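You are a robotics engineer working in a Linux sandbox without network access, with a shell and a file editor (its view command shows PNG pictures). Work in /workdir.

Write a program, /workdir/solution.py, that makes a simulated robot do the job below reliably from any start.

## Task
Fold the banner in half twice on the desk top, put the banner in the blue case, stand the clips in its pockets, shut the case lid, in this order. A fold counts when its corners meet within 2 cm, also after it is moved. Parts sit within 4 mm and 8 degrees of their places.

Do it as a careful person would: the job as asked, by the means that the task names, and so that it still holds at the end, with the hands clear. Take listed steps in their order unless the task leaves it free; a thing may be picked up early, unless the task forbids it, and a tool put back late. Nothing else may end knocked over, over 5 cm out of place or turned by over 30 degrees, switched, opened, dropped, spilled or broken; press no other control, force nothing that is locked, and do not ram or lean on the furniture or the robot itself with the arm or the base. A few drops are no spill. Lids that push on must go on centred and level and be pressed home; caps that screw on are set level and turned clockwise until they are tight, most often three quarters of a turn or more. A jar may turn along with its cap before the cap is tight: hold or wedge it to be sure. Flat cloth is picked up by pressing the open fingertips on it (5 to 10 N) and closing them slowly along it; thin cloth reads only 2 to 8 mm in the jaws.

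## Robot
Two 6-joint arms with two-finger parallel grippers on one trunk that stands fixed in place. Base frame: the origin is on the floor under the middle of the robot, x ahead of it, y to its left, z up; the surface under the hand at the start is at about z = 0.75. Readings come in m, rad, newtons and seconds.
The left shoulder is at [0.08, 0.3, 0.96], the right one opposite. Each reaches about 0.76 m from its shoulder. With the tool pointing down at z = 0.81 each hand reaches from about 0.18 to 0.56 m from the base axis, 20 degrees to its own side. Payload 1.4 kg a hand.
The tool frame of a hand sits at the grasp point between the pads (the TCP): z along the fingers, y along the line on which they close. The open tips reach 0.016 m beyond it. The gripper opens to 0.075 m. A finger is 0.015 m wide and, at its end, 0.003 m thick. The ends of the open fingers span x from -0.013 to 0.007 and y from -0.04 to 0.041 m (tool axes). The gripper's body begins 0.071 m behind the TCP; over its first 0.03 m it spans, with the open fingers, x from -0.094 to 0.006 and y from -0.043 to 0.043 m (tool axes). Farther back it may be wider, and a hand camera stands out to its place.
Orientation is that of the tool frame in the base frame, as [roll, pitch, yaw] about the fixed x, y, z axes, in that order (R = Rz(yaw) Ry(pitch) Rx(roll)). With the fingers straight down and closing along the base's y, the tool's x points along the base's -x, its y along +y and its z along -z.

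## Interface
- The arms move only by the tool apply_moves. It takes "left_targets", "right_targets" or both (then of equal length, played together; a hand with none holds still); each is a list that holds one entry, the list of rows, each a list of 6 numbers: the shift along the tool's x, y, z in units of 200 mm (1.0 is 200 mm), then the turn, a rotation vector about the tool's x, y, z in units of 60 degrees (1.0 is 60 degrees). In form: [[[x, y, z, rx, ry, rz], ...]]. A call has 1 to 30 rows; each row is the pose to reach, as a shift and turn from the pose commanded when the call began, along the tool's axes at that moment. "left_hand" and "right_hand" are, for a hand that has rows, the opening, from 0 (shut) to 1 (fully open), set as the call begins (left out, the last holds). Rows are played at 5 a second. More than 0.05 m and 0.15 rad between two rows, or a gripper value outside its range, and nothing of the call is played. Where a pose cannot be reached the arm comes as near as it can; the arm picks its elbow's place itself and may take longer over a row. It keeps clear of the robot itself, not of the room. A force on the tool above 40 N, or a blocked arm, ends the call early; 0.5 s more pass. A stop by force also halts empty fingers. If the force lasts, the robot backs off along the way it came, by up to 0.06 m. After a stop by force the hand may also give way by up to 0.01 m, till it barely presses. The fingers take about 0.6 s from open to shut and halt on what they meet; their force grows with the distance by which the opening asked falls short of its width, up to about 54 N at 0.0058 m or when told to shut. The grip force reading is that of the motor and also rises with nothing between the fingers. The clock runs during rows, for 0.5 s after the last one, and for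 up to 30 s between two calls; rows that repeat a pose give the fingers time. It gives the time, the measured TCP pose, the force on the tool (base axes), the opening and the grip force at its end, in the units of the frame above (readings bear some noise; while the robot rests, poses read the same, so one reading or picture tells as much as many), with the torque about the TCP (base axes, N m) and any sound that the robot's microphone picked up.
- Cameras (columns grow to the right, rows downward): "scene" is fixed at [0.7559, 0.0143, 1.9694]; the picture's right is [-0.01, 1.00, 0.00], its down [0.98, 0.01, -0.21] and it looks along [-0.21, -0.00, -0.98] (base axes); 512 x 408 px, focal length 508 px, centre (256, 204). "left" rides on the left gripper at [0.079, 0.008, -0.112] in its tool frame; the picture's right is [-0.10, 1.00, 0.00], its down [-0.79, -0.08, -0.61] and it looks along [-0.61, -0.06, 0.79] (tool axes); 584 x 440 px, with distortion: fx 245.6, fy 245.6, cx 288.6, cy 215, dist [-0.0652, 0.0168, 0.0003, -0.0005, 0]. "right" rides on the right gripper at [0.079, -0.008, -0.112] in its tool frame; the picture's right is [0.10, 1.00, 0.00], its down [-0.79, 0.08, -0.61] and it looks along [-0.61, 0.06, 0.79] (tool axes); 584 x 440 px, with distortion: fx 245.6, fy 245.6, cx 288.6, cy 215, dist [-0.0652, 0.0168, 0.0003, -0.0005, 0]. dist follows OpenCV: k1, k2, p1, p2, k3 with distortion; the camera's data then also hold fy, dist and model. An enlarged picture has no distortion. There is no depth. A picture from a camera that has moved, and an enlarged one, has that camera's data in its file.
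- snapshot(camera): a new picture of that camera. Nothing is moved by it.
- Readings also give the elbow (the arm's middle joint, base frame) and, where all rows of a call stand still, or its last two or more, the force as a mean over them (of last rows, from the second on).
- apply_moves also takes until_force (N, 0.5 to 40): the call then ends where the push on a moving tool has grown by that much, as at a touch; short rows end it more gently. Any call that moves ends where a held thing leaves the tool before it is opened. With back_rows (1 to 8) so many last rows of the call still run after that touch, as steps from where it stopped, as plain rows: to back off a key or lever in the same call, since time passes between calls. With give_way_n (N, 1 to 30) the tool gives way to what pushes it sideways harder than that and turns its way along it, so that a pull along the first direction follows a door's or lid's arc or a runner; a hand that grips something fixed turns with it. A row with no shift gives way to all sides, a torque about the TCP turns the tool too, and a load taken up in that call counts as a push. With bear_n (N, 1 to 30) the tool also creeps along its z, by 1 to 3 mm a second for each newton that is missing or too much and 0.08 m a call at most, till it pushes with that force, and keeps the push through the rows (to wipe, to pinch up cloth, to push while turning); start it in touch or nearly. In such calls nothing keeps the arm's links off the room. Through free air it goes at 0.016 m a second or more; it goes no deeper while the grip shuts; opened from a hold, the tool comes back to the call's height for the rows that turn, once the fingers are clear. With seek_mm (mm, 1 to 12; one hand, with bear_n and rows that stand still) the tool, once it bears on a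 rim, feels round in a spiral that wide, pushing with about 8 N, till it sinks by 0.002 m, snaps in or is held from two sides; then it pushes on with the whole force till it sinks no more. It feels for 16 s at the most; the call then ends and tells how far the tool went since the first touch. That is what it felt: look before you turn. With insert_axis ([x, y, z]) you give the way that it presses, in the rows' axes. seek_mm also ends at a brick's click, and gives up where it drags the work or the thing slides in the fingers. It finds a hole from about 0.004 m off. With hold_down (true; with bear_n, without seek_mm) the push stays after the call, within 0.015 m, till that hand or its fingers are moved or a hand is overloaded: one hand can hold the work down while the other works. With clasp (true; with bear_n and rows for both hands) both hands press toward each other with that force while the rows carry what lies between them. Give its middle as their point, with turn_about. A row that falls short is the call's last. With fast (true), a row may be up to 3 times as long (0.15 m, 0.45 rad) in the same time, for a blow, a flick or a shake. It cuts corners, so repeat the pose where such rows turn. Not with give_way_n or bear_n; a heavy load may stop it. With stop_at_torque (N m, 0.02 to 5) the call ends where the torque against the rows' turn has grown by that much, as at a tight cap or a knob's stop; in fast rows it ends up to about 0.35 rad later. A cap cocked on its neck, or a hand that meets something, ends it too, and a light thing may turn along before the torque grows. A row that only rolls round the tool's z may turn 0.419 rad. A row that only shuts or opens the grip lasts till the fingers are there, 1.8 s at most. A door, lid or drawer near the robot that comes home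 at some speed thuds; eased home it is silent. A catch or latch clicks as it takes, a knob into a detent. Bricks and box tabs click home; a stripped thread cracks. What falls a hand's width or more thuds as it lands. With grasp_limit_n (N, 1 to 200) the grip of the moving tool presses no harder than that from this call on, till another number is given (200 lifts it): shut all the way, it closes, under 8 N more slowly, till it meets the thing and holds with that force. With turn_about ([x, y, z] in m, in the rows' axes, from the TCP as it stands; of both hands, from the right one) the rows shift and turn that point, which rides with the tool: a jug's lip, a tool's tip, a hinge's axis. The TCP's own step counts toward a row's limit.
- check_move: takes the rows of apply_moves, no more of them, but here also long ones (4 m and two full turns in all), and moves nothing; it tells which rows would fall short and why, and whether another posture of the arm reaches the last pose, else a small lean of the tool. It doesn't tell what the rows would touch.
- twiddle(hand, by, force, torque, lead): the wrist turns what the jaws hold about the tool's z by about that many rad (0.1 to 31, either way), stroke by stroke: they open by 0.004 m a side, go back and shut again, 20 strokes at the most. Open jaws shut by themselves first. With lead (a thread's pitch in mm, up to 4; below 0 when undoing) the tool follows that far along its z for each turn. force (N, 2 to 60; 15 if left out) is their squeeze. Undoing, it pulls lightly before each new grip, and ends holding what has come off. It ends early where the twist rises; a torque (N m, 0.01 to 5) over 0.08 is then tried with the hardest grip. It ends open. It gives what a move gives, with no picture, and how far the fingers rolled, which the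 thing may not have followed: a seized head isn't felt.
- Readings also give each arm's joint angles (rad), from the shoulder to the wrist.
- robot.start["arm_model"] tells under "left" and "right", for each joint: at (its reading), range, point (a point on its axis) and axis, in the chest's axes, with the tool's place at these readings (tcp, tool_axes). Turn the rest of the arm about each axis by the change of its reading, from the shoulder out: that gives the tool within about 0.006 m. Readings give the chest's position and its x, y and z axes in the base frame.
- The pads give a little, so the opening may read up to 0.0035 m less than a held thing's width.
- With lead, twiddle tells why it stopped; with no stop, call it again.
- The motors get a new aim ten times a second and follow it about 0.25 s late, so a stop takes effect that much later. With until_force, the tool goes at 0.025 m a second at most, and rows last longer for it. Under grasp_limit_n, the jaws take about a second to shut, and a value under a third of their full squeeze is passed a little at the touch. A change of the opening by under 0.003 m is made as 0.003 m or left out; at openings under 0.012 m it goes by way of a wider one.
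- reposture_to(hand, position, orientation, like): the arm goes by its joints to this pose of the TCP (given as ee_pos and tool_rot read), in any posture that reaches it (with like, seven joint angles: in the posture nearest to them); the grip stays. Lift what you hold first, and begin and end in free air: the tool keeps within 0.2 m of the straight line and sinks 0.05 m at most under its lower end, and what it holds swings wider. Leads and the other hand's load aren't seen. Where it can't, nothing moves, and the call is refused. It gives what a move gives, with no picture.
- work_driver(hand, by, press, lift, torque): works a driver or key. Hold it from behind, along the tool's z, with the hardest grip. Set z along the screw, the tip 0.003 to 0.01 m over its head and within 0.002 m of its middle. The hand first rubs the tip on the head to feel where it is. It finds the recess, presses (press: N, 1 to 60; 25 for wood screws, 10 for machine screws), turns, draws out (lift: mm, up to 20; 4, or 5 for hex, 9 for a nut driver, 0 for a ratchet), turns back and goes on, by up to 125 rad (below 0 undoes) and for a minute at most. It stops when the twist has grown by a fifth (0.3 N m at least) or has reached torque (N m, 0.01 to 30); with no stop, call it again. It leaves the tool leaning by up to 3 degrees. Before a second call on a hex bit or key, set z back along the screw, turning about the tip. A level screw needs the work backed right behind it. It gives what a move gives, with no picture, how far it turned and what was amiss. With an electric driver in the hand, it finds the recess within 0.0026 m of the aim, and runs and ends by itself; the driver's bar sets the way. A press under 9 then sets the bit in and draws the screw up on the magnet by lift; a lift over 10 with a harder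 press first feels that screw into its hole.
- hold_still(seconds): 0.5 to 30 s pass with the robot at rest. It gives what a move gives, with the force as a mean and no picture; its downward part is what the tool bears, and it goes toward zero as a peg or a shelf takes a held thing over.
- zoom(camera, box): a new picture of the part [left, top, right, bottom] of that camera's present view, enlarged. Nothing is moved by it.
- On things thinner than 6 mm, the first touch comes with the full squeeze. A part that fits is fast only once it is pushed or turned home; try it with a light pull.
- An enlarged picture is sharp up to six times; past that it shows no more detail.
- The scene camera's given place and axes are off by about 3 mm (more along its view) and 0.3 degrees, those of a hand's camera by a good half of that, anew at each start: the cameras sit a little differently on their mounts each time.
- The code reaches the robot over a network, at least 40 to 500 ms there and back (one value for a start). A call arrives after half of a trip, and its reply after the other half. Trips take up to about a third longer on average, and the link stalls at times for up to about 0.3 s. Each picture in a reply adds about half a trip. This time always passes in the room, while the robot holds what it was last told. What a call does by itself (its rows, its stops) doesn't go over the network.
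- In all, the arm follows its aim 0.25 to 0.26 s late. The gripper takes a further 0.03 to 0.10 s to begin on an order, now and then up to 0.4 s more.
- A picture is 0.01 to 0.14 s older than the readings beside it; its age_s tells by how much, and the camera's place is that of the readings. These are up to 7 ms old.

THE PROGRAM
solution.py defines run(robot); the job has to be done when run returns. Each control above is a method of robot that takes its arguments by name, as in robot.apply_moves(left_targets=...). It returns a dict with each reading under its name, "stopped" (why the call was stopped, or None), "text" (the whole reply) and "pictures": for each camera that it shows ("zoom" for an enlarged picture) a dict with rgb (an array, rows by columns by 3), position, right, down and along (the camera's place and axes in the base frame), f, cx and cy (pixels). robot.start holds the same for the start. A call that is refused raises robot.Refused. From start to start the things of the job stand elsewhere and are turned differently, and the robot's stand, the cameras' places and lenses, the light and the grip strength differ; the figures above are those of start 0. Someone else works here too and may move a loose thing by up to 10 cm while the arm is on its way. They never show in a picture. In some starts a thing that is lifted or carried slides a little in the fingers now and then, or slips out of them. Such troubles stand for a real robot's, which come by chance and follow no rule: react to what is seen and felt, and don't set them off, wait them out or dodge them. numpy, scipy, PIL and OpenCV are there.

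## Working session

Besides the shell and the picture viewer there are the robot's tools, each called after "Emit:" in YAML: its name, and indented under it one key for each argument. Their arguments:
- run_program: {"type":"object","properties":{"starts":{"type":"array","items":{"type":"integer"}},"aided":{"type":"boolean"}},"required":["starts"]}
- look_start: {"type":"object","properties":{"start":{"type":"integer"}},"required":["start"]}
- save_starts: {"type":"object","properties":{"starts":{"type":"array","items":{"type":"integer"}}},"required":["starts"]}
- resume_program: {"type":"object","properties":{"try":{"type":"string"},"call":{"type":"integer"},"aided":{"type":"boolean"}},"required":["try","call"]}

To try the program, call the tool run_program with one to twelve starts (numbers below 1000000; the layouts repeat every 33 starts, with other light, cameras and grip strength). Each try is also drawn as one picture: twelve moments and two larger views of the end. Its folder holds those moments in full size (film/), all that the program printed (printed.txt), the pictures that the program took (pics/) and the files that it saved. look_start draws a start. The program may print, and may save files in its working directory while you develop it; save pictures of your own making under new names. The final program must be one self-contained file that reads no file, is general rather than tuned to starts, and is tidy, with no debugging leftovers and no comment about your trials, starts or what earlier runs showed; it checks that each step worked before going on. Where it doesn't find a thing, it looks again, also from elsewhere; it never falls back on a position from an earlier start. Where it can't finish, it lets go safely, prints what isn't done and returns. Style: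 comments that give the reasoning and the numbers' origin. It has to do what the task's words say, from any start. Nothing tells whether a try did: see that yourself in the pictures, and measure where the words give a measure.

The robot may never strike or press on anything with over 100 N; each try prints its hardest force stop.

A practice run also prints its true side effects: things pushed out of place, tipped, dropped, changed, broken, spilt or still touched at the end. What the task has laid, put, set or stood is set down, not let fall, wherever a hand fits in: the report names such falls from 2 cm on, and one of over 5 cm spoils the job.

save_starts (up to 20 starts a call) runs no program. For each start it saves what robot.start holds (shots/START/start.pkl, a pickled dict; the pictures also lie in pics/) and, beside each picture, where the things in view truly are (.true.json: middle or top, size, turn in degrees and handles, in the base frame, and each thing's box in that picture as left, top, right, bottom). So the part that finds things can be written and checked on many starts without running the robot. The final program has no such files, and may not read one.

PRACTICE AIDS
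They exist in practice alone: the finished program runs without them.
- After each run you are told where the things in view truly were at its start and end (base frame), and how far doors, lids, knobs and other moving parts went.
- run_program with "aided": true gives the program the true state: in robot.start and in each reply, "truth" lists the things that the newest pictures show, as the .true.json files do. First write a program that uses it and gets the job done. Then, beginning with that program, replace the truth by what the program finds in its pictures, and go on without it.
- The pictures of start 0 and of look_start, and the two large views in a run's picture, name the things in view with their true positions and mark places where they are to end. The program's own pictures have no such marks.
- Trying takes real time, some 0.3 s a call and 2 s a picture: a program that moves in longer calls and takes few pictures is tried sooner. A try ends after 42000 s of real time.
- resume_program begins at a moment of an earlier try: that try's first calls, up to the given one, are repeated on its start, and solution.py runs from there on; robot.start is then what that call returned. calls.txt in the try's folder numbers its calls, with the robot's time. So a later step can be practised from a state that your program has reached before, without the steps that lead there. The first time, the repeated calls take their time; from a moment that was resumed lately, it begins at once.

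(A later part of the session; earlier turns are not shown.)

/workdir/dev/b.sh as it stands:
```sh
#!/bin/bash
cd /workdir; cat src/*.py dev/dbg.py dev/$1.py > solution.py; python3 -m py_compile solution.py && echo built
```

```bash
cd /workdir; tail -22 /tmp/mock_13.txt | cut -c1-200; cat src/80_lid.py src/40_eyes.py
```

```text
[566.0|111]   seated -0.03 [-1.  -1.2] 0 0.76
[566.0|112]   seated -0.09 [-1.8 -0.8] 0 0.7
[566.0|112] clips at case [0.09, 0.03, -0.03, -0.09] []
[566.0|112] checkpoint clips 411
[566.0|113] case [435,-115] [ -0. 105.] 1.0
[569.7|113] tab [-25,25] 280
[572.3|114] tab [-25,25] 280
[573.6|114] MOCK near lid right 0.003 [ 0.615 -0.115  1.071]
[573.6|114] MOCK near lid right -0.007 [ 0.624 -0.115  1.065]
[573.6|114] MOCK near lid right -0.012 [ 0.632 -0.115  1.06 ]
[573.6|114] MOCK near lid right -0.012 [ 0.632 -0.115  1.06 ]
[575.1|114] lid at tab shift [0,0,0] err [1,0,1] gap 0.075 [0, 0, 0] []
[584.6|115] lid down shift [0,0,0] err [-1,-1,0] gap 0.06 [0, 0, 0] []
[589.1|115] tab [-24,24] 279
[589.1|115] tab [-24,24] 279
[589.1|116] case [435,-115] [ -0.1 105. ] 0.22
[589.1|116] case [435,-115] [ -0.1 105. ] 0.22
[589.1|117] case [435,-115] [ -0.1 105. ] 0.22
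[594.9|118] case [438,-115] [ -0.1 105. ] 0.19
[599.7|119] case [375,-115] [-0.  88.9] 0.3
[604.5|119] case [375,-115] [-0.  88.9] 0.3
[609.7|120] case [417,-115] [ -0.  119.5] 0.2
# ---------------------------------------------------------------------------------------------
# The lid
# ---------------------------------------------------------------------------------------------

TAB_GRIP = 0.273  # from the hinge; the fingertips, 12 mm past this, then miss the lid's edge as the tab swings round
MOST_PRESS = 36  # newtons, just under the arm's own force stop


class LidHand(Crew):
    """Takes the tab by its sides, so that it can pivot between the pads, and eases the lid down."""

    def on_tab(self, angle, shift, back=0.0):
        """The right hand's pose with the ends of its pads on the tab, drawn back along the fingers by so much."""
        tab = Case(*self.case.place, self.case.yaw, angle).on_lid(TAB_GRIP) + shift
        for tilt in np.arange(0.7 * min(angle, 1.0), 1.5, 0.02):
            axes = tool(self.case.yaw, tilt)
            point = tab - axes @ [-0.003, 0, 0.004]
            if joint_room("right", point, axes) > 0.12:
                break
        return point - back * axes[:, 2], axes

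    def tab_in(self, camera, angle):
        """The shift from its expected place at which a picture shows the tab's end, with the lid at this angle; or None."""
        case, near = Case(*self.case.place, self.case.yaw, angle), np.zeros(camera.rgb.shape[:2], np.uint8)
        corners = product((LID_LENGTH - 0.015, TAB_END + 0.03), (-2 * TAB_HALF, 2 * TAB_HALF))
        fill_hull(near, camera.pixels([case.on_lid(*corner) for corner in corners]))
        red, blue, _ = tints(camera.rgb)
        # Red over blue measures under 0.4 on the desk and, as it shines, 0.7 to 1.7 on the tab, which fills a sixth of this patch.
        near = (near > 0) & ~camera.hidden
        least = max(0.5, 0.7 * np.percentile(np.append((red - blue)[near], 0), 92))
        orange = cv2.morphologyEx((near & (red - blue > least)).astype(np.uint8), cv2.MORPH_OPEN, disc(1))
        if orange.sum() < 50:
            return None
        hinge = case.on_lid(0)
        radial, sideways, normal = (case.on_lid(*step) - hinge for step in np.eye(3))
        rays = camera.rays(np.argwhere(orange)[:, ::-1])
        points = camera.position - hinge + rays * ((hinge - camera.position) @ normal / (rays @ normal))[:, None]
        sides, end = np.percentile(points @ sideways, [1, 99]), np.percentile(points @ radial, 98)
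        log('tab', mm(sides), mm(end))
        return sides.mean() * sideways + (end - TAB_END) * radial if abs(np.ptp(sides) - 2 * TAB_HALF) < 0.012 else None

    def take_tab(self):
        """The open fingers leave 7 mm on each side of the tab, so the hand comes to rest and looks twice on its way in.

        Returns the tab's shift if the fingers have it, else None.
        """
        arms, lid, shift = self.arms, self.case.lid, np.zeros(3)
        self.travel({"right": self.on_tab(lid, shift, 0.07)}, {"right": FULL_GAP}, wait=3)
        for back in (0.035, 0.03):
            shift = self.tab_in(self.eyes.from_hand("right"), lid)
            if shift is None:
                return None
            arms.go("right", self.on_tab(lid, shift, back), speed=0.08, wait=1)
            arms.settle(["right"], 0.0015, 3)
        stopped = arms.go("right", self.on_tab(lid, shift), speed=0.05, wait=1)
        dbg_lid(self, 'at tab', shift)
        if not stopped and norm(arms.pose("right")[0] - arms.aim["right"][0]) < 0.009:
            arms.grip({"right": 0.0}, grasp_limit_n=25)
        return shift if TAB_HALF < arms.gap("right") < 2 * TAB_HALF + 0.006 else None

    def lower(self):
        arms, shift = self.arms, self.take_tab()
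        if shift is not None:
            path = [self.on_tab(share * self.case.lid + 0.04, share * shift) for share in np.linspace(1, 0, 19)[1:]]
            arms.go("right", *path, speed=[0.13] * 16 + [0.08] * 2)
            dbg_lid(self, 'down', shift)
        arms.grip({"right": FULL_GAP})
        point, axes = arms.aim["right"]
        arms.go("right", within_reach("right", (point - 0.05 * axes[:, 2], axes)), speed=0.12)

    def press(self, shift):
        """Press the lid home, within the case's outline so that the case doesn't tip. Returns whether it is home."""
        arms, clicks = self.arms, self.arms.clicks
        spot, axes = self.case.point([0.015 - CASE_HALF, 0, HINGE[2] + 0.002 + TIP]) + shift, tool(self.case.yaw)
        self.travel({"right": (spot + UP * 0.04, axes)}, {"right": 0.0}, wait=2)
        for depth in np.arange(0, 0.1, 0.008):
            stopped = arms.go("right", (spot - UP * depth, axes), speed=0.03)
            log('lid press', mm(depth), mm(arms.pose("right")[0] - spot), arms.state['right_force'], arms.clicks)
            if stopped or arms.clicks > clicks or arms.state["right_force"][2] > MOST_PRESS - 5:
                break
        # Resting on its catch, the lid's edge stands 12 mm higher than when it is home.
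        home = arms.clicks > clicks or arms.pose("right")[0][2] < spot[2] + 0.003
        arms.go("right", (spot + UP * 0.05, axes), speed=0.1)
        return home

    def lid_down(self):
        """The tab's shift if the lid is down, which it shows by lying before the case; else None."""
        self.park()
        shift = self.tab_in(self.eyes.scene(self.case.point(box_corners([-0.2, -0.15, 0], [0.15, 0.15, 0.05]))), 0.0)
        # With the lid up, the clips show next to that place.
        return shift if shift is not None and norm(shift) < 0.02 else None

    def shut_lid(self):
        for _ in range(5):
            clicks, shift = self.arms.clicks, self.lid_down()
            if shift is None:
                guesses = [Case(*self.case.place, self.case.yaw, np.radians(angle)) for angle in (85, 95, 105)]
                if not self.eyes.check_case(*guesses):
                    self.locate_case()
                self.lower()
                shift = self.lid_down()
            if shift is not None:
                self.case.lid = 0.0
                if (self.arms.clicks > clicks or self.press(shift)) and self.lid_down() is not None:
                    return
        raise Trouble("the lid would not shut")
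# ---------------------------------------------------------------------------------------------
# Looking
# ---------------------------------------------------------------------------------------------

# Drawn back and aside, the hands hide least of the desk from the scene camera.
PARKED = {hand: (np.array([0.16, 0.5 * SIDE[hand], 1.0]), tool(0.9 * SIDE[hand])) for hand in HANDS}


class Eyes:
    """Takes pictures with the cameras' true places, and keeps track of the case."""

    def __init__(self, robot, arms):
        self.robot, self.arms = robot, arms
        self.overview = Camera(robot.start["pictures"]["scene"])
        self.scene_error = np.zeros(6)
        self.mount_error = {hand: np.zeros(6) for hand in HANDS}
        self.case = self.first_case = None

    def scene(self, points=None):
        """A picture of the scene camera, enlarged to just hold the given points."""
        if points is None:
            camera = Camera(self.robot.snapshot(camera="scene")["pictures"]["scene"])
        else:
            pixels, size = self.overview.pixels(points), np.array(self.overview.rgb.shape[1::-1])
            low = np.clip(np.floor(pixels.min(0)) - 3, 0, size - 20)
            high = np.clip(np.ceil(pixels.max(0)) + 4, low + 20, size)
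            camera = Camera(self.robot.zoom(camera="scene", box=[int(v) for v in (*low, *high)])["pictures"]["zoom"])
        camera = camera.moved(self.scene_error, self.overview.position)
        camera.hidden = self._behind_arms(camera, HANDS)
        return camera

    def from_hand(self, hand):
        arms = self.arms
        camera = Camera(self.robot.snapshot(camera=hand)["pictures"][hand])
        (read_at, read_axes), (point, axes) = arms.reading(hand), arms.pose(hand)
        camera = camera.moved(np.append(point - read_at, turn_between(read_axes, axes)), read_at)
        camera = camera.moved((self.mount_error[hand].reshape(2, 3) @ axes.T).ravel(), point)
        # The outline of fingers and gripper, traced in a picture and taken back into the tool's axes.
        mask = np.zeros(camera.rgb.shape[:2], np.uint8)
        finger = np.array([[0.007, 0, 0.017], [0.007, 0.004, 0.017], [-0.005, 0.016, -0.015], [-0.028, 0.06, -0.038],
                           [-0.045, 0.05, -0.055], [-0.045, 0, -0.04]]) + [0, arms.gap(hand) / 2, 0]
        body = np.array([[x, y, z] for x, z in ((-0.03, -0.038), (-0.06, -0.13)) for y in (-0.075, 0.075)])
        for part in (finger, finger * [1, -1, 1], body):
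            fill_hull(mask, camera.pixels(point + part @ axes.T))
        camera.hidden = cv2.dilate(mask, disc(3)) > 0
        return camera

    def _behind_arms(self, camera, hands):
        """The pixels that the arms may hide, from generous boxes round their links."""
        mask = np.zeros(camera.rgb.shape[:2], np.uint8)
        cube = box_corners([-1] * 3, [1] * 3)
        for hand in hands:
            point, axes = self.arms.pose(hand)
            links = [np.append(ARM_ROOT[hand], SHOULDER_Z), np.array(self.arms.state[hand + "_elbow"]),
                     point - axes @ (WRIST_TO_TCP + [0, 0, WRIST_LINK]), point - axes @ (WRIST_TO_TCP - [0, 0, 0.05])]
            for start, end, girth in zip(links, links[1:], (0.04, 0.04, 0.05)):
                fill_hull(mask, camera.pixels(np.vstack([start + girth * cube, end + girth * cube])))
            half = self.arms.gap(hand) / 2
            fingers = np.vstack([box_corners([-0.013, -half - 0.004, 0], [0.007, half + 0.004, TIP]),
                                 box_corners([-0.085, -0.06, -0.11], [0.006, 0.06, -0.06])])
            for part in (fingers, box_corners([0, -0.03, -0.16], [0.105, 0.03, -0.09])):
                fill_hull(mask, camera.pixels(point + part @ axes.T))
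        return mask > 0

    def find_case(self, camera):
        """Look for the open case all over the desk, and fit it in an enlarged picture. Returns whether it was found."""
        colour = blueness(camera.rgb)
        chart = Chart([0.1, -0.9], [0.8, 0.5], FRAME_TOP, 0.005)
        seen = camera.sample(np.where(camera.hidden, 0, colour - 0.5).astype(np.float32), chart.points)
        # From above it is a blue square with a grey frame round four pockets, and bare desk before and beside it.
        offsets = np.stack(np.meshgrid(*[np.arange(-0.22, 0.221, 0.005)] * 2, indexing="ij"), -1)
        yaws, scores = np.radians(np.arange(-36, 37, 6)), []
        for yaw in yaws:
            x, y = np.moveaxis(offsets @ yawed(yaw)[:2, :2], -1, 0)
            out = np.maximum(abs(x), abs(y)) - CASE_HALF
            pocket = (abs(x - POCKET_X) < POCKET_HALF[0]) & (np.abs(y[..., None] - POCKET_YS).min(-1) < POCKET_HALF[1])
            pattern = np.select([(out > 0.02) & (out < 0.05) & (x < 0), out > 0, pocket, x < DIVIDER_X[0]], [-1, 0, 2, -2], 1)
            scores.append(cv2.filter2D(seen, -1, pattern.astype(np.float32), borderType=cv2.BORDER_CONSTANT))
        score, yaw = np.max(scores, 0), yaws[np.argmax(scores, 0)]
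        peaks = np.argwhere(score == ndimage.maximum_filter(score, 9))
        peaks = sorted(map(tuple, peaks), key=lambda peak: -score[peak])[:6]
        # Other blue things look much the same at this coarse scale; the edges tell them apart.
        fits = [self._fit_case(camera, Case(*chart.points[peak][:2], yaw[peak]), (8, 5, 3)) for peak in peaks]
        if not self.check_case(max(fits, key=lambda fit: fit[1])[0]):
            return False
        self.first_case = self.first_case or self.case
        return True

    def check_case(self, *guesses):
        """Fit the case, which is light and may have been pushed, in an enlarged picture. Returns whether it fits."""
        camera = self.scene(guesses[0].point(box_corners([-0.18, -0.17, 0], [0.2, 0.17, 0.1])))
        camera.hidden |= covered(camera.rgb)
        case, match = max((self._fit_case(camera, guess, (12, 6, 3)) for guess in guesses), key=lambda fit: fit[1])
        log('case', mm(case.place), np.degrees([case.yaw, case.lid]).round(1), round(match, 2))
        if match > 0.5:
            self.case = case
        return match > 0.5

    @staticmethod
    def _fit_case(camera, guess, reaches):
        numbers, _, match = fit_edges(lambda v: (Case(*v).solid(), camera), [*guess.place, guess.yaw, guess.lid],
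                                      [0.03, 0.03, 0.2, 0.05], blueness(camera.rgb), reaches, camera.hidden)
        return Case(*numbers), match

    def register(self, camera, pivot, spread, reaches):
        """How a camera has to be shifted and turned to see the case where it stands."""
        solid = self.case.solid()
        return fit_edges(lambda change: (solid, camera.moved(change, pivot)), np.zeros(6), spread,
                         blueness(camera.rgb), reaches, camera.hidden)

    def case_from(self, hand, camera):
        """The case's origin and axes as they are to a hand, from its picture; None if the case isn't made out."""
        point, camera = self.arms.pose(hand)[0], copy(camera)
        camera.hidden = camera.hidden | covered(camera.rgb)
        change, _, match = self.register(camera, point, [0.006] * 3 + [0.02] * 3, (14, 8, 4, 3))
        log('  case from hand', mm(change[:3]), np.degrees(change[3:]).round(1), round(match, 2))
        # The hand truly is elsewhere by that change, so to the hand the case seems off the other way.
        back = turn(-change[3:])
        origin = point + back @ (at(self.case.place, 0) - point - change[:3])
        return (origin, back @ yawed(self.case.yaw)) if match > 0.45 else None

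    def desk(self, low, high):
        """An enlarged picture of a part of the desk."""
        return self.without_lid(self.scene(box_corners(at(low, 0), at(high, 0.03))))

    def without_lid(self, camera):
        """The picture with the lid masked, whose purple label and orange tab are like banner and clips."""
        mask = camera.hidden.astype(np.uint8)
        for length, half in ((LID_LENGTH, CASE_HALF), (TAB_END + 0.015, TAB_HALF + 0.015)):
            spots = product(np.linspace(0, length, 7), np.linspace(-half, half, 7), (-0.005, 0.005))
            points = np.array([self.case.on_lid(*spot) for spot in spots])
            in_view = (points - camera.position) @ camera.axes[:, 2] > 0.35 * np.linalg.norm(points - camera.position, axis=1)
            if in_view.any():
                fill_hull(mask, camera.pixels(points[in_view]))
        camera.hidden = mask > 0
        return camera

    def banner(self, camera=None):
        """The banner as it lies on the desk to the left of the case."""
        low, high = self.first_case.place + [-0.21, 0.1], self.first_case.place + [0.36, 0.84]
        return BannerView(camera or self.desk(low, high), low, high)

    def banner_near(self, hand, place, height, reach=0.13):
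        """The banner round a place, as that hand's camera shows it."""
        view = BannerView(self.without_lid(self.from_hand(hand)), place - reach, place + reach, height)
        dbg_near(view, hand)
        return view

    def clips(self, camera=None):
        """The clips on the desk to the left of the case."""
        low, high = self.first_case.place + [-0.2, 0.14], self.first_case.place + [0.42, 0.95]
        camera = camera or self.desk(low, high)
        clips = [clip for place, mask in orange_patches(camera) if ((low < place) & (place < high)).all() for clip in fit_clips(camera, mask)]
        log('clips', [(mm(c.place), round(np.degrees(c.yaw)), round(c.match, 2)) for c in clips])
        return [clip for clip in clips if clip.match > 0.25]

    def clips_at_case(self):
        """The pockets in which a clip is seated, and the other clips in the case and before it."""
        case = self.case
        camera = self.desk(*np.sort(case.point([[-0.18, -0.16, 0], [0.1, 0.16, 0]])[:, :2], 0))
        filled, astray = [], []
        for place, mask in orange_patches(camera):
            y = case.local(at(place, 0))[1]
            pocket = min(POCKET_YS, key=lambda pocket: abs(pocket - y))
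            if norm(place - case.point([POCKET_X, pocket, 0])[:2]) < 0.02 and seated_in(camera, at(case.place, 0), yawed(case.yaw), pocket):
                filled.append(pocket)
            elif abs(y) < 0.14:
                astray.append(fit_clip(camera, mask, CASE_FLOOR))
        log('clips at case', filled, [(mm(self.case.local(at(c.place, 0))[:2] - [POCKET_X, 0]), round(np.degrees(c.yaw)), round(c.match, 2)) for c in astray])
        return filled, astray
```

```bash
cd /workdir; tail -14 /tmp/mock_16.txt | cut -c1-200; cat src/27_models.py; grep -n "def tints" -A12 src/20_pictures.py
```

```text
[606.4|113] lid press 0 [1,-1,2] [0, 0, 0] 0
[607.5|113] lid press 8 [1,-1,-6] [0, 0, 0] 0
[608.6|113] lid press 16 [1,-1,-14] [0, 0, 0] 0
[609.7|113] lid press 24 [1,-1,-22] [0, 0, 0] 0
[610.8|113] lid press 32 [1,-1,-30] [0, 0, 0] 0
[611.9|113] lid press 40 [1,-1,-38] [0, 0, 0] 0
[613.0|113] lid press 48 [1,-1,-46] [0, 0, 0] 0
[614.1|113] lid press 56 [1,-1,-54] [0, 0, 0] 0
[615.2|113] lid press 64 [1,-1,-62] [0, 0, 0] 0
[616.3|113] lid press 72 [1,-1,-70] [0, 0, 0] 0
[617.4|113] lid press 80 [1,-1,-78] [0, 0, 0] 0
[618.5|113] lid press 88 [1,-1,-86] [0, 0, 0] 0
[619.6|113] lid press 96 [1,-1,-94] [0, 0, 0] 0
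[623.8|114] tab [-25,25] 280
# ---------------------------------------------------------------------------------------------
# The case and the clips
# ---------------------------------------------------------------------------------------------

# The case's own frame lies on the desk under its middle, with x toward the hinge.
# The sizes were measured by fitting these boxes to pictures from many sides.
CASE_HALF, CASE_INSIDE, CASE_RIM, CASE_FLOOR = 0.1277, 0.125, 0.044, 0.004
FRAME_TOP, DIVIDER_X = 0.015, (-0.0675, -0.0625)
BAY_X = (DIVIDER_X[1] + CASE_INSIDE) / 2  # the middle of the banner's part of the case
POCKET_X, POCKET_YS, POCKET_HALF = -0.0962, (-0.09, -0.03, 0.03, 0.09), (0.0137, 0.0212)
HINGE = np.array([0.131, 0.0, 0.046])
LID_OPEN, LID_LENGTH = np.radians(105), 0.258
TAB_END, TAB_HALF = 0.28, 0.03
CLIP_HALF, CLIP_HEIGHT, CLIP_WALL = (0.02, 0.0125), 0.03, 0.004


def case_body():
    """Floor, divider, walls, rounded corners and the grey frame. The pockets' edges show at the frame's top."""
    outer, inner, end, foot = CASE_HALF, CASE_INSIDE, 0.122, 0.004
    boxes = [([-inner, -inner, 0.003], [inner, inner, CASE_FLOOR], 1),
             ([DIVIDER_X[0], -inner, foot], [DIVIDER_X[1], inner, FRAME_TOP + 0.002], 1)]
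    for near, far in ((-outer, -inner), (inner, outer)):
        boxes += [([near, -end, foot], [far, end, CASE_RIM], 1), ([-end, near, foot], [end, far, CASE_RIM], 1)]
    for x, y in product((-0.124, 0.124), repeat=2):
        boxes.append(([x - 0.0022, y - 0.0022, foot], [x + 0.0022, y + 0.0022, CASE_RIM], 1))
    front, back = POCKET_X - POCKET_HALF[0], POCKET_X + POCKET_HALF[0]
    for near, far in ((-inner, front), (back, DIVIDER_X[0])):
        boxes.append(([near, -inner, CASE_FLOOR], [far, inner, FRAME_TOP], 0))
    cuts = [-inner] + [y + side * POCKET_HALF[1] for y in POCKET_YS for side in (-1, 1)] + [inner]
    boxes += [([front, cuts[k], CASE_FLOOR], [back, cuts[k + 1], FRAME_TOP], k % 2) for k in range(len(cuts) - 1)]
    return Solid.of(boxes, 0.007)


CASE_BODY = case_body()
# The lid as it lies when shut, seen from the hinge.
CASE_LID = Solid.of([([-LID_LENGTH, -0.1272, -0.002], [-0.001, 0.1272, 0.002], 1)], 0.007)


class Case:
    """Where the case stands and how far its lid is open."""

    def __init__(self, x, y, yaw, lid=LID_OPEN):
        self.place, self.yaw, self.lid = np.array([x, y]), yaw, lid

    def point(self, local):
        return at(self.place, 0) + np.asarray(local) @ yawed(self.yaw).T

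    def local(self, points):
        return (np.asarray(points) - at(self.place, 0)) @ yawed(self.yaw)

    def solid(self):
        return (CASE_BODY + CASE_LID.placed(HINGE, turn([0, self.lid, 0]))).placed(at(self.place, 0), yawed(self.yaw))

    def on_lid(self, radius, y=0.0, above=0.0):
        """The point of the lid this far from the hinge."""
        return self.point(HINGE + turn([0, self.lid, 0]) @ [-radius, y, above])

    def clearance(self, hand, pose, walls=True):
        """How far the arm stays from the lid, and from the case's body."""
        middles, radii = arm_spheres(hand, pose)
        local = self.local(middles)
        from_hinge = (local - HINGE) @ turn([0, self.lid, 0])
        beyond = [np.abs(from_hinge + [TAB_END / 2, 0, 0]) - [TAB_END / 2, CASE_HALF, 0.004]]
        if walls:
            beyond.append(np.abs(local) - [CASE_HALF, CASE_HALF, CASE_RIM])
        return float((np.linalg.norm(np.maximum(beyond, 0), axis=-1) - radii).min())


# A clip is a channel that is open upward and at its ends; its frame lies under its middle, x along it.
CLIP = Solid.of([([-CLIP_HALF[0], near, 0], [CLIP_HALF[0], far, top], 1) for near, far, top in (
    (-CLIP_HALF[1], CLIP_WALL - CLIP_HALF[1], CLIP_HEIGHT), (CLIP_HALF[1] - CLIP_WALL, CLIP_HALF[1], CLIP_HEIGHT),
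    (CLIP_WALL - CLIP_HALF[1], CLIP_HALF[1] - CLIP_WALL, CLIP_WALL))], 0.003)
51:def tints(rgb):
52-    """Logarithmic red-to-green and blue-to-green ratios, which shadows leave alone, and the brightness."""
53-    logs = np.log(cv2.GaussianBlur(rgb.astype(np.float32), (0, 0), 0.6) + 6)
54-    return logs[..., 0] - logs[..., 1], logs[..., 2] - logs[..., 1], logs.mean(-1)
55-
56-
57-def purpleness(rgb):
58-    """About 0.55 on the banner's ground, 0.15 on its print and near 0 on desk, robot, case and clips."""
59-    red, blue, _ = tints(rgb)
60-    return np.where(blue > -0.05, 0.55 * blue + 0.83 * red, np.minimum(0.55 * blue + 0.83 * red, 0)).astype(np.float32)
61-
62-
63-def blueness(rgb):
```

```bash
cd /workdir; cp -r src src_v13; dev/b.sh e26; cat dev/e26.py
```

```text
built
def main(robot):
    CAP[0]=1100
    _job(robot)
```

Emit:
run_program:
  starts: [35,44,45,57,58,46,48,50,62,43,53,42]
  aided: true

```text
start 35: the program ran to its end; ended at 1102 s after 741 calls; force stops 0; side effects: banner is still touched; picture: runs/048_start35/film.png
truly, at the start (base frame, m): banner middle [0.403, 0.177, 0.772], its own corners [[0.264, 0.204, 0.766], [0.35, 0.17, 0.751], [0.477, 0.211, 0.751], [0.357, 0.166, 0.805]], 22% lying open; desk top top [0.485, 0.06, 0.75], turned -90.0 degrees; banner case top [0.416, -0.265, 0.754], turned -90.0 degrees; orange banner clip middle [0.333, 0.458, 0.765], turned 155.0 degrees; orange banner clip middle [0.248, 0.49, 0.765], turned 132.0 degrees; orange banner clip middle [0.393, 0.419, 0.765], turned -73.0 degrees; orange banner clip middle [0.65, 0.471, 0.765], turned 80.0 degrees; case lid middle [0.551, -0.265, 0.924], turned to 105.0 degrees (shut 0.0, open 105.0); blue case middle [0.385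, -0.265, 0.772], turned -90.0 degrees; sheet of paper middle [0.37, 0.872, 0.75], its own corners [[0.483, 1.015, 0.75], [0.273, 1.026, 0.75], [0.257, 0.729, 0.75], [0.467, 0.718, 0.75]], 100% lying open; sheet of paper middle [0.455, 0.903, 0.751], its own corners [[0.61, 0.809, 0.75], [0.596, 1.018, 0.75], [0.3, 0.997, 0.751], [0.314, 0.788, 0.751]], 100% lying open
truly, at the end (base frame, m): banner middle [0.367, -0.125, 1.045], its own corners [[0.313, -0.136, 0.813], [0.424, -0.173, 0.9], [0.35, -0.076, 1.269], [0.33, -0.148, 1.059]], 9% lying open; desk top top [0.485, 0.06, 0.75], turned -90.0 degrees; banner case top [0.416, -0.265, 0.754], turned -90.0 degrees; orange banner clip middle [0.333, 0.458, 0.765], turned 155.0 degrees; orange banner clip middle [0.248, 0.49, 0.765], turned 132.0 degrees; orange banner clip middle [0.365, 0.513, 0.765], turned -145.0 degrees; orange banner clip middle [0.65, 0.471, 0.765], turned 80.0 degrees; case lid middle [0.551, -0.265, 0.924], turned to 105.0 degrees (shut 0.0, open 105.0); blue case middle [0.385, -0.265, 0.772], turned -90.0 degrees; place card middle [0.3, -0.79, 0.751], turned -85.0 degrees
truly, parts that move: case lid turns from 0 (shut) to 105 (open) degrees: 105 at the start, 105 to 105 on the way, 105 at the end; right cable flap turns from 0 (shut) to 100 (open) degrees: -0 at the start, -0 to -0 on the way, -0 at the end

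start 44: the program ran to its end; ended at 1103 s after 749 calls; force stops 0; side effects: banner is still touched; picture: runs/048_start44/film.png
truly, at the start (base frame, m): banner middle [0.515, 0.154, 0.77], its own corners [[0.374, 0.198, 0.764], [0.46, 0.148, 0.75], [0.581, 0.185, 0.751], [0.543, 0.134, 0.765]], 23% lying open; desk top top [0.485, 0.06, 0.75], turned -90.0 degrees; banner case top [0.416, -0.265, 0.754], turned -90.0 degrees; orange banner clip middle [0.251, 0.35, 0.765], turned 163.0 degrees; orange banner clip middle [0.482, 0.289, 0.765], turned -169.0 degrees; orange banner clip middle [0.567, 0.352, 0.765], turned -169.0 degrees; orange banner clip middle [0.224, 0.464, 0.765], turned 79.0 degrees; case lid middle [0.551, -0.265, 0.924], turned to 105.0 degrees (shut 0.0, open 105.0); blue case middle [0.385, -0.265, 0.772], turned -90.0 degrees; sheet of paper middle [0.37, 0.872, 0.75], its own corners [[0.483, 1.015, 0.75], [0.273, 1.026, 0.75], [0.257, 0.729, 0.75], [0.467, 0.718, 0.75]], 100% lying open; sheet of paper middle [0.455, 0.903, 0.751], its own corners [[0.61, 0.809, 0.75], [0.596, 1.018, 0.75], [0.3, 0.997, 0.751], [0.314, 0.788, 0.751]], 100% lying open
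truly, at the end (base frame, m): banner middle [0.313, -0.149, 0.825], its own corners [[0.341, 0.003, 0.751], [0.374, -0.016, 0.751], [0.337, -0.251, 0.927], [0.372, -0.296, 0.791]], 24% lying open; desk top top [0.485, 0.06, 0.75], turned -90.0 degrees; banner case top [0.416, -0.265, 0.754], turned -90.0 degrees; orange banner clip middle [0.272, 0.515, 0.765], turned 137.0 degrees; orange banner clip middle [0.336, 0.518, 0.765], turned -141.0 degrees; orange banner clip middle [0.406, 0.519, 0.765], turned -147.0 degrees; orange banner clip middle [0.224, 0.464, 0.765], turned 79.0 degrees; case lid middle [0.551, -0.265, 0.924], turned to 105.0 degrees (shut 0.0, open 105.0); blue case middle [0.385, -0.265, 0.772], turned -90.0 degrees
truly, parts that move: case lid turns from 0 (shut) to 105 (open) degrees: 105 at the start, 105 to 105 on the way, 105 at the end; right cable flap turns from 0 (shut) to 100 (open) degrees: -0 at the start, -0 to -0 on the way, -0 at the end

start 45: the program ran to its end; ended at 1103 s after 756 calls; force stops 0; side effects: banner is still touched; picture: runs/048_start45/film.png
truly, at the start (base frame, m): banner middle [0.479, 0.157, 0.77], its own corners [[0.416, 0.285, 0.763], [0.43, 0.184, 0.752], [0.534, 0.08, 0.751], [0.601, 0.16, 0.773]], 26% lying open; desk top top [0.485, 0.06, 0.75], turned -90.0 degrees; banner case top [0.416, -0.265, 0.754], turned -90.0 degrees; orange banner clip middle [0.68, 0.359, 0.765], turned -88.0 degrees; orange banner clip middle [0.418, 0.354, 0.765], turned -57.0 degrees; orange banner clip middle [0.539, 0.441, 0.765], turned 163.0 degrees; orange banner clip middle [0.262, 0.31, 0.765], turned -105.0 degrees; case lid middle [0.551, -0.265, 0.924], turned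 to 105.0 degrees (shut 0.0, open 105.0); blue case middle [0.385, -0.265, 0.772], turned -90.0 degrees; right cable flap middle [0.792, 0.301, 0.752], turned to -0.0 degrees (shut 0.0, open 100.0)
truly, at the end (base frame, m): banner middle [0.364, 0.151, 1.08], its own corners [[0.347, 0.096, 1.107], [0.37, 0.143, 1.265], [0.318, 0.138, 0.906], [0.343, 0.223, 0.859]], 12% lying open; desk top top [0.485, 0.06, 0.75], turned -90.0 degrees; banner case top [0.416, -0.265, 0.754], turned -90.0 degrees; orange banner clip middle [0.68, 0.359, 0.765], turned -88.0 degrees; orange banner clip middle [0.32, 0.52, 0.765], turned 40.0 degrees; orange banner clip middle [0.389, 0.518, 0.765], turned -146.0 degrees; orange banner clip middle [0.25, 0.519, 0.765], turned -130.0 degrees; case lid middle [0.551, -0.265, 0.924], turned to 105.0 degrees (shut 0.0, open 105.0)
truly, parts that move: case lid turns from 0 (shut) to 105 (open) degrees: 105 at the start, 105 to 105 on the way, 105 at the end; right cable flap turns from 0 (shut) to 100 (open) degrees: -0 at the start, -0 to -0 on the way, -0 at the end

start 57: the program ran to its end; ended at 1101 s after 710 calls; force stops 0; side effects: banner is still touched; picture: runs/048_start57/film.png
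truly, at the start (base frame, m): banner middle [0.439, 0.193, 0.768], its own corners [[0.354, 0.311, 0.776], [0.39, 0.231, 0.752], [0.498, 0.137, 0.751], [0.498, 0.192, 0.751]], 26% lying open; desk top top [0.485, 0.16, 0.75], turned -90.0 degrees; banner case top [0.416, -0.165, 0.754], turned -90.0 degrees; orange banner clip middle [0.589, 0.512, 0.765], turned 33.0 degrees; orange banner clip middle [0.233, 0.399, 0.765], turned -40.0 degrees; orange banner clip middle [0.422, 0.415, 0.765], turned -89.0 degrees; orange banner clip middle [0.348, 0.501, 0.765], turned 169.0 degrees; case lid middle [0.551, -0.165, 0.924], turned to 105.0 degrees (shut 0.0, open 105.0); blue case middle [0.385, -0.165, 0.772], turned -90.0 degrees; place card middle [0.3, -0.69, 0.751], turned -85.0 degrees; right cable flap middle [0.792, 0.401, 0.752], turned to -0.0 degrees (shut 0.0, open 100.0)
truly, at the end (base frame, m): banner middle [0.244, 0.263, 1.062], its own corners [[0.308, 0.437, 1.037], [0.266, 0.416, 0.966], [0.24, 0.08, 1.095], [0.235, 0.08, 1.092]], 28% lying open; desk top top [0.485, 0.16, 0.75], turned -90.0 degrees; banner case top [0.416, -0.165, 0.754], turned -90.0 degrees; orange banner clip middle [0.457, 0.631, 0.765], turned 40.0 degrees; orange banner clip middle [0.253, 0.627, 0.765], turned 60.0 degrees; orange banner clip middle [0.39, 0.631, 0.765], turned -134.0 degrees; orange banner clip middle [0.323, 0.628, 0.765], turned -129.0 degrees; case lid middle [0.551, -0.165, 0.924], turned to 105.0 degrees (shut 0.0, open 105.0); blue case middle [0.385, -0.165, 0.772], turned -90.0 degrees
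truly, parts that move: case lid turns from 0 (shut) to 105 (open) degrees: 105 at the start, 105 to 105 on the way, 105 at the end; right cable flap turns from 0 (shut) to 100 (open) degrees: -0 at the start, -0 to -0 on the way, -0 at the end

start 58: the program ran to its end; ended at 1100 s after 737 calls; force stops 0; side effects: none; picture: runs/048_start58/film.png
truly, at the start (base frame, m): banner middle [0.464, 0.173, 0.767], its own corners [[0.341, 0.253, 0.765], [0.407, 0.184, 0.752], [0.567, 0.149, 0.751], [0.47, 0.186, 0.788]], 28% lying open; desk top top [0.485, 0.06, 0.75], turned -90.0 degrees; banner case top [0.416, -0.265, 0.754], turned -90.0 degrees; orange banner clip middle [0.309, 0.467, 0.765], turned 144.0 degrees; orange banner clip middle [0.372, 0.279, 0.765], turned -51.0 degrees; orange banner clip middle [0.502, 0.327, 0.765], turned -53.0 degrees; orange banner clip middle [0.52, 0.458, 0.765], turned 37.0 degrees; case lid middle [0.551, -0.265, 0.924], turned to 105.0 degrees (shut 0.0, open 105.0); blue case middle [0.385, -0.265, 0.772], turned -90.0 degrees; sheet of paper middle [0.37, 0.872, 0.75], its own corners [[0.483, 1.015, 0.75], [0.273, 1.026, 0.75], [0.257, 0.729, 0.75], [0.467, 0.718, 0.75]], 100% lying open; sheet of paper middle [0.455, 0.903, 0.751], its own corners [[0.61, 0.809, 0.75], [0.596, 1.018, 0.75], [0.3, 0.997, 0.751], [0.314, 0.788, 0.751]], 100% lying open
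truly, at the end (base frame, m): banner middle [0.481, 0.166, 0.755], its own corners [[0.296, 0.305, 0.755], [0.559, 0.388, 0.751], [0.531, 0.102, 0.751], [0.462, 0.02, 0.756]], 69% lying open; desk top top [0.485, 0.06, 0.75], turned -90.0 degrees; banner case top [0.416, -0.265, 0.754], turned -90.0 degrees; orange banner clip middle [0.309, 0.467, 0.765], turned 144.0 degrees; orange banner clip middle [0.251, 0.519, 0.765], turned -39.0 degrees; orange banner clip middle [0.347, 0.52, 0.765], turned 38.0 degrees; orange banner clip middle [0.52, 0.458, 0.765], turned 37.0 degrees; case lid middle [0.551, -0.265, 0.924], turned to 105.0 degrees (shut 0.0, open 105.0); blue case middle [0.385, -0.265, 0.772], turned -90.0 degrees; place card middle [0.3, -0.79, 0.751], turned -85.0 degrees
truly, parts that move: case lid turns from 0 (shut) to 105 (open) degrees: 105 at the start, 105 to 105 on the way, 105 at the end; right cable flap turns from 0 (shut) to 100 (open) degrees: -0 at the start, -0 to -0 on the way, -0 at the end

start 46: the program ran to its end; ended at 1101 s after 668 calls; force stops 0; side effects: banner is still touched; picture: runs/048_start46/film.png
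truly, at the start (base frame, m): banner middle [0.577, 0.269, 0.772], its own corners [[0.463, 0.358, 0.768], [0.511, 0.295, 0.751], [0.641, 0.271, 0.751], [0.55, 0.27, 0.801]], 23% lying open; desk top top [0.535, 0.21, 0.75], turned -90.0 degrees; banner case top [0.466, -0.115, 0.754], turned -90.0 degrees; orange banner clip middle [0.415, 0.672, 0.765], turned 101.0 degrees; orange banner clip middle [0.465, 0.528, 0.765], turned 62.0 degrees; orange banner clip middle [0.305, 0.642, 0.765], turned 136.0 degrees; orange banner clip middle [0.424, 0.595, 0.765], turned -1.0 degrees; case lid middle [0.601, -0.115, 0.924], turned to 105.0 degrees (shut 0.0, open 105.0); blue case middle [0.435, -0.115, 0.772], turned -90.0 degrees; place card middle [0.35, -0.64, 0.751], turned -85.0 degrees
truly, at the end (base frame, m): banner middle [0.356, 0.351, 0.805], its own corners [[0.413, 0.477, 0.965], [0.337, 0.439, 0.751], [0.403, 0.179, 0.75], [0.424, 0.234, 0.763]], 25% lying open; desk top top [0.535, 0.21, 0.75], turned -90.0 degrees; banner case top [0.466, -0.116, 0.754], turned -90.0 degrees; orange banner clip middle [0.553, 0.668, 0.765], turned 37.0 degrees; orange banner clip middle [0.487, 0.667, 0.765], turned 41.0 degrees; case lid middle [0.602, -0.116, 0.924], turned to 105.0 degrees (shut 0.0, open 105.0); blue case middle [0.435, -0.116, 0.772], turned -90.0 degrees
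truly, parts that move: case lid turns from 0 (shut) to 105 (open) degrees: 105 at the start, 105 to 105 on the way, 105 at the end; right cable flap turns from 0 (shut) to 100 (open) degrees: -0 at the start, -0 to -0 on the way, -0 at the end

start 48: the program ran to its end; ended at 1102 s after 673 calls; force stops 0; side effects: banner is still touched; picture: runs/048_start48/film.png
truly, at the start (base frame, m): banner middle [0.528, 0.272, 0.769], its own corners [[0.409, 0.361, 0.765], [0.458, 0.282, 0.752], [0.611, 0.252, 0.751], [0.631, 0.302, 0.751]], 26% lying open; desk top top [0.535, 0.16, 0.75], turned -90.0 degrees; banner case top [0.466, -0.165, 0.754], turned -90.0 degrees; orange banner clip middle [0.519, 0.491, 0.765], turned -46.0 degrees; orange banner clip middle [0.35, 0.499, 0.765], turned 120.0 degrees; orange banner clip middle [0.652, 0.567, 0.765], turned -68.0 degrees; orange banner clip middle [0.354, 0.616, 0.765], turned 48.0 degrees; case lid middle [0.601, -0.165, 0.924], turned to 105.0 degrees (shut 0.0, open 105.0); blue case middle [0.435, -0.165, 0.772], turned -90.0 degrees; place card middle [0.35, -0.69, 0.751], turned -85.0 degrees; sheet of paper middle [0.42, 0.972, 0.75], its own corners [[0.533, 1.115, 0.75], [0.323, 1.126, 0.75], [0.307, 0.829, 0.75], [0.517, 0.818, 0.75]], 100% lying open
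truly, at the end (base frame, m): banner middle [0.436, 0.197, 0.753], its own corners [[0.313, -0.012, 0.753], [0.51, 0.004, 0.766], [0.527, 0.403, 0.764], [0.295, 0.395, 0.753]], 80% lying open; desk top top [0.535, 0.16, 0.75], turned -90.0 degrees; banner case top [0.466, -0.165, 0.754], turned -90.0 degrees; orange banner clip middle [0.493, 0.624, 0.765], turned 36.0 degrees; orange banner clip middle [0.422, 0.619, 0.765], turned 41.0 degrees; orange banner clip middle [0.652, 0.567, 0.765], turned -68.0 degrees; orange banner clip middle [0.354, 0.616, 0.765], turned 48.0 degrees; case lid middle [0.601, -0.165, 0.924], turned to 105.0 degrees (shut 0.0, open 105.0); blue case middle [0.435, -0.165, 0.772], turned -90.0 degrees; right cable flap middle [0.842, 0.401, 0.752], turned to -0.0 degrees (shut 0.0, open 100.0)
truly, parts that move: case lid turns from 0 (shut) to 105 (open) degrees: 105 at the start, 105 to 105 on the way, 105 at the end; right cable flap turns from 0 (shut) to 100 (open) degrees: -0 at the start, -0 to -0 on the way, -0 at the end

start 50: the program ran to its end; ended at 1101 s after 717 calls; force stops 0; side effects: banner is still touched; picture: runs/048_start50/film.png
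truly, at the start (base frame, m): banner middle [0.473, -0.062, 0.767], its own corners [[0.359, 0.042, 0.765], [0.396, -0.042, 0.752], [0.55, -0.094, 0.751], [0.605, 0.002, 0.751]], 32% lying open; desk top top [0.535, -0.19, 0.75], turned -90.0 degrees; banner case top [0.466, -0.515, 0.754], turned -90.0 degrees; orange banner clip middle [0.312, 0.105, 0.765], turned 25.0 degrees; orange banner clip middle [0.349, 0.289, 0.765], turned 149.0 degrees; orange banner clip middle [0.544, 0.289, 0.765], turned 135.0 degrees; orange banner clip middle [0.513, 0.181, 0.765], turned 71.0 degrees; case lid middle [0.601, -0.515, 0.924], turned to 105.0 degrees (shut 0.0, open 105.0); blue case middle [0.435, -0.515, 0.772], turned -90.0 degrees; sheet of paper middle [0.42, 0.622, 0.75], its own corners [[0.533, 0.765, 0.75], [0.323, 0.776, 0.75], [0.307, 0.479, 0.75], [0.517, 0.468, 0.75]], 100% lying open; sheet of paper middle [0.505, 0.653, 0.751], its own corners [[0.66, 0.559, 0.75], [0.646, 0.768, 0.75], [0.35, 0.747, 0.751], [0.364, 0.538, 0.751]], 100% lying open; wipes canister middle [0.795, 0.492, 0.963], turned 57.0 degrees
truly, at the end (base frame, m): banner middle [0.351, -0.226, 0.8], its own corners [[0.365, -0.027, 0.752], [0.397, -0.156, 0.753], [0.405, -0.357, 0.949], [0.405, -0.29, 0.751]], 33% lying open; desk top top [0.535, -0.19, 0.75], turned -90.0 degrees; banner case top [0.466, -0.515, 0.754], turned -90.0 degrees; orange banner clip middle [0.419, 0.271, 0.765], turned -4.0 degrees; orange banner clip middle [0.349, 0.289, 0.765], turned 149.0 degrees; orange banner clip middle [0.544, 0.289, 0.765], turned 135.0 degrees; orange banner clip middle [0.297, 0.341, 0.765], turned 10.0 degrees; case lid middle [0.601, -0.515, 0.924], turned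 to 105.0 degrees (shut 0.0, open 105.0); blue case middle [0.435, -0.515, 0.772], turned -90.0 degrees
truly, parts that move: case lid turns from 0 (shut) to 105 (open) degrees: 105 at the start, 105 to 105 on the way, 105 at the end; right cable flap turns from 0 (shut) to 100 (open) degrees: -0 at the start, -0 to -0 on the way, -0 at the end; canister flap turns from 0 (shut) to 130 (open) degrees: -0 at the start, -0 to -0 on the way, -0 at the end

start 62: the program ran to its end; ended at 1079 s after 744 calls; force stops 0; side effects: none; picture: runs/048_start62/film.png
truly, at the start (base frame, m): banner middle [0.525, -0.059, 0.771], its own corners [[0.404, -0.034, 0.76], [0.478, -0.065, 0.751], [0.642, -0.1, 0.757], [0.488, -0.038, 0.8]], 21% lying open; desk top top [0.585, -0.14, 0.75], turned -90.0 degrees; banner case top [0.516, -0.465, 0.754], turned -90.0 degrees; orange banner clip middle [0.323, 0.197, 0.765], turned 8.0 degrees; orange banner clip middle [0.367, 0.267, 0.765], turned 11.0 degrees; orange banner clip middle [0.584, 0.301, 0.765], turned 56.0 degrees; orange banner clip middle [0.546, 0.113, 0.765], turned -43.0 degrees; case lid middle [0.651, -0.465, 0.924], turned to 105.0 degrees (shut 0.0, open 105.0); blue case middle [0.485, -0.465, 0.772], turned -90.0 degrees; sheet of paper middle [0.47, 0.672, 0.75], its own corners [[0.583, 0.815, 0.75], [0.373, 0.826, 0.75], [0.357, 0.529, 0.75], [0.567, 0.518, 0.75]], 100% lying open
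truly, at the end (base frame, m): desk top top [0.585, -0.14, 0.75], turned -90.0 degrees; banner case top [0.516, -0.465, 0.754], turned -90.0 degrees; orange banner clip middle [0.389, -0.555, 0.769], turned -90.0 degrees; case lid middle [0.483, -0.465, 0.797], turned to -0.0 degrees (shut 0.0, open 105.0); blue case middle [0.485, -0.465, 0.772], turned -90.0 degrees; sheet of paper middle [0.47, 0.672, 0.75], its own corners [[0.583, 0.815, 0.75], [0.373, 0.826, 0.75], [0.357, 0.529, 0.75], [0.567, 0.518, 0.75]], 100% lying open
truly, parts that move: case lid turns from 0 (shut) to 105 (open) degrees: 105 at the start, -0 to 105 on the way, -0 at the end; right cable flap turns from 0 (shut) to 100 (open) degrees: -0 at the start, -0 to -0 on the way, -0 at the end
The banner is folded and in the case, the clips stand in the pockets, and the lid is shut.

start 43: the program ran to its end; ended at 1103 s after 692 calls; force stops 2, the hardest at 40 N; side effects: banner is still touched; picture: runs/048_start43/film.png
truly, at the start (base frame, m): banner middle [0.577, 0.201, 0.773], its own corners [[0.451, 0.269, 0.766], [0.519, 0.205, 0.751], [0.685, 0.155, 0.763], [0.591, 0.252, 0.796]], 22% lying open; desk top top [0.585, 0.06, 0.75], turned -90.0 degrees; banner case top [0.516, -0.265, 0.754], turned -90.0 degrees; orange banner clip middle [0.564, 0.467, 0.765], turned -133.0 degrees; orange banner clip middle [0.546, 0.291, 0.765], turned -87.0 degrees; orange banner clip middle [0.536, 0.391, 0.765], turned 101.0 degrees; orange banner clip middle [0.431, 0.424, 0.765], turned -120.0 degrees; case lid middle [0.651, -0.265, 0.924], turned to 105.0 degrees (shut 0.0, open 105.0); blue case middle [0.485, -0.265, 0.772], turned -90.0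 degrees
truly, at the end (base frame, m): banner middle [0.577, 0.201, 0.758], its own corners [[0.497, 0.378, 0.751], [0.616, 0.357, 0.751], [0.457, 0.037, 0.753], [0.588, -0.012, 0.751]], 46% lying open; desk top top [0.585, 0.06, 0.75], turned -90.0 degrees; banner case top [0.516, -0.265, 0.754], turned -90.0 degrees; orange banner clip middle [0.564, 0.467, 0.765], turned -133.0 degrees; orange banner clip middle [0.497, 0.542, 0.765], turned -74.0 degrees; orange banner clip middle [0.376, 0.517, 0.765], turned 145.0 degrees; orange banner clip middle [0.345, 0.547, 0.77], turned -133.0 degrees; case lid middle [0.651, -0.265, 0.924], turned to 105.0 degrees (shut 0.0, open 105.0); right cable flap middle [0.892, 0.301, 0.752], turned to -0.0 degrees (shut 0.0, open 100.0); blue case middle [0.485, -0.265, 0.772], turned -90.0 degrees; table sign middle [0.989, 0.53, 0.804], turned 113.0 degrees
truly, parts that move: case lid turns from 0 (shut) to 105 (open) degrees: 105 at the start, 105 to 105 on the way, 105 at the end; right cable flap turns from 0 (shut) to 100 (open) degrees: -0 at the start, -0 to -0 on the way, -0 at the end

start 53: the program ran to its end; ended at 1103 s after 720 calls; force stops 0; side effects: none; picture: runs/048_start53/film.png
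truly, at the start (base frame, m): banner middle [0.461, 0.183, 0.771], its own corners [[0.351, 0.272, 0.754], [0.389, 0.2, 0.752], [0.55, 0.16, 0.751], [0.448, 0.22, 0.81]], 23% lying open; desk top top [0.535, 0.11, 0.75], turned -90.0 degrees; banner case top [0.466, -0.215, 0.754], turned -90.0 degrees; orange banner clip middle [0.3, 0.326, 0.765], turned 21.0 degrees; orange banner clip middle [0.523, 0.462, 0.765], turned -13.0 degrees; orange banner clip middle [0.525, 0.529, 0.765], turned 118.0 degrees; orange banner clip middle [0.346, 0.585, 0.765], turned -177.0 degrees; case lid middle [0.601, -0.215, 0.924], turned to 105.0 degrees (shut 0.0, open 105.0); blue case middle [0.435, -0.215, 0.772], turned -90.0 degrees; sheet of paper middle [0.42, 0.922, 0.75], its own corners [[0.533, 1.065, 0.75], [0.323, 1.076, 0.75], [0.307, 0.779, 0.75], [0.517, 0.768, 0.75]], 100% lying open
truly, at the end (base frame, m): banner middle [0.434, 0.165, 0.753], its own corners [[0.406, -0.041, 0.754], [0.381, -0.024, 0.76], [0.368, 0.365, 0.753], [0.367, 0.359, 0.752]], 49% lying open; desk top top [0.535, 0.11, 0.75], turned -90.0 degrees; banner case top [0.477, -0.231, 0.754], turned -96.0 degrees; orange banner clip middle [0.411, 0.57, 0.765], turned 37.0 degrees; orange banner clip middle [0.583, 0.564, 0.765], turned 27.0 degrees; orange banner clip middle [0.523, 0.541, 0.765], turned 127.0 degrees; orange banner clip middle [0.346, 0.585, 0.765], turned -177.0 degrees; case lid middle [0.612, -0.244, 0.924], turned to 105.0 degrees (shut 0.0, open 105.0); blue case middle [0.446, -0.228, 0.772], turned -96.0 degrees
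truly, parts that move: case lid turns from 0 (shut) to 105 (open) degrees: 105 at the start, 105 to 105 on the way, 105 at the end; right cable flap turns from 0 (shut) to 100 (open) degrees: -0 at the start, -0 to -0 on the way, -0 at the end

start 42: the program ran to its end; ended at 1101 s after 696 calls; force stops 0; side effects: none; picture: runs/048_start42/film.png
truly, at the start (base frame, m): banner middle [0.587, 0.07, 0.774], its own corners [[0.455, 0.103, 0.768], [0.529, 0.078, 0.752], [0.637, 0.088, 0.81], [0.567, 0.111, 0.809]], 21% lying open; desk top top [0.535, 0.01, 0.75], turned -90.0 degrees; banner case top [0.466, -0.315, 0.754], turned -90.0 degrees; orange banner clip middle [0.661, 0.209, 0.765], turned 169.0 degrees; orange banner clip middle [0.349, 0.489, 0.765], turned -37.0 degrees; orange banner clip middle [0.275, 0.29, 0.765], turned -124.0 degrees; orange banner clip middle [0.415, 0.363, 0.765], turned 25.0 degrees; case lid middle [0.601, -0.315, 0.924], turned to 105.0 degrees (shut 0.0, open 105.0); blue case middle [0.435, -0.315, 0.772], turned -90.0 degrees
truly, at the end (base frame, m): banner middle [0.463, -0.307, 0.757], its own corners [[0.386, -0.216, 0.755], [0.393, -0.211, 0.756], [0.387, -0.214, 0.756], [0.386, -0.22, 0.756]], 27% lying open; desk top top [0.535, 0.01, 0.75], turned -90.0 degrees; banner case top [0.466, -0.315, 0.754], turned -90.0 degrees; orange banner clip middle [0.311, 0.037, 0.765], turned 93.0 degrees; orange banner clip middle [0.338, -0.224, 0.769], turned 89.0 degrees; orange banner clip middle [0.338, -0.284, 0.769], turned -91.0 degrees; orange banner clip middle [0.338, -0.345, 0.769], turned 90.0 degrees; case lid middle [0.601, -0.315, 0.924], turned to 105.0 degrees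 (shut 0.0, open 105.0); blue case middle [0.435, -0.315, 0.772], turned -90.0 degrees
truly, parts that move: case lid turns from 0 (shut) to 105 (open) degrees: 105 at the start, 105 to 105 on the way, 105 at the end; right cable flap turns from 0 (shut) to 100 (open) degrees: -0 at the start, -0 to -0 on the way, -0 at the end
```

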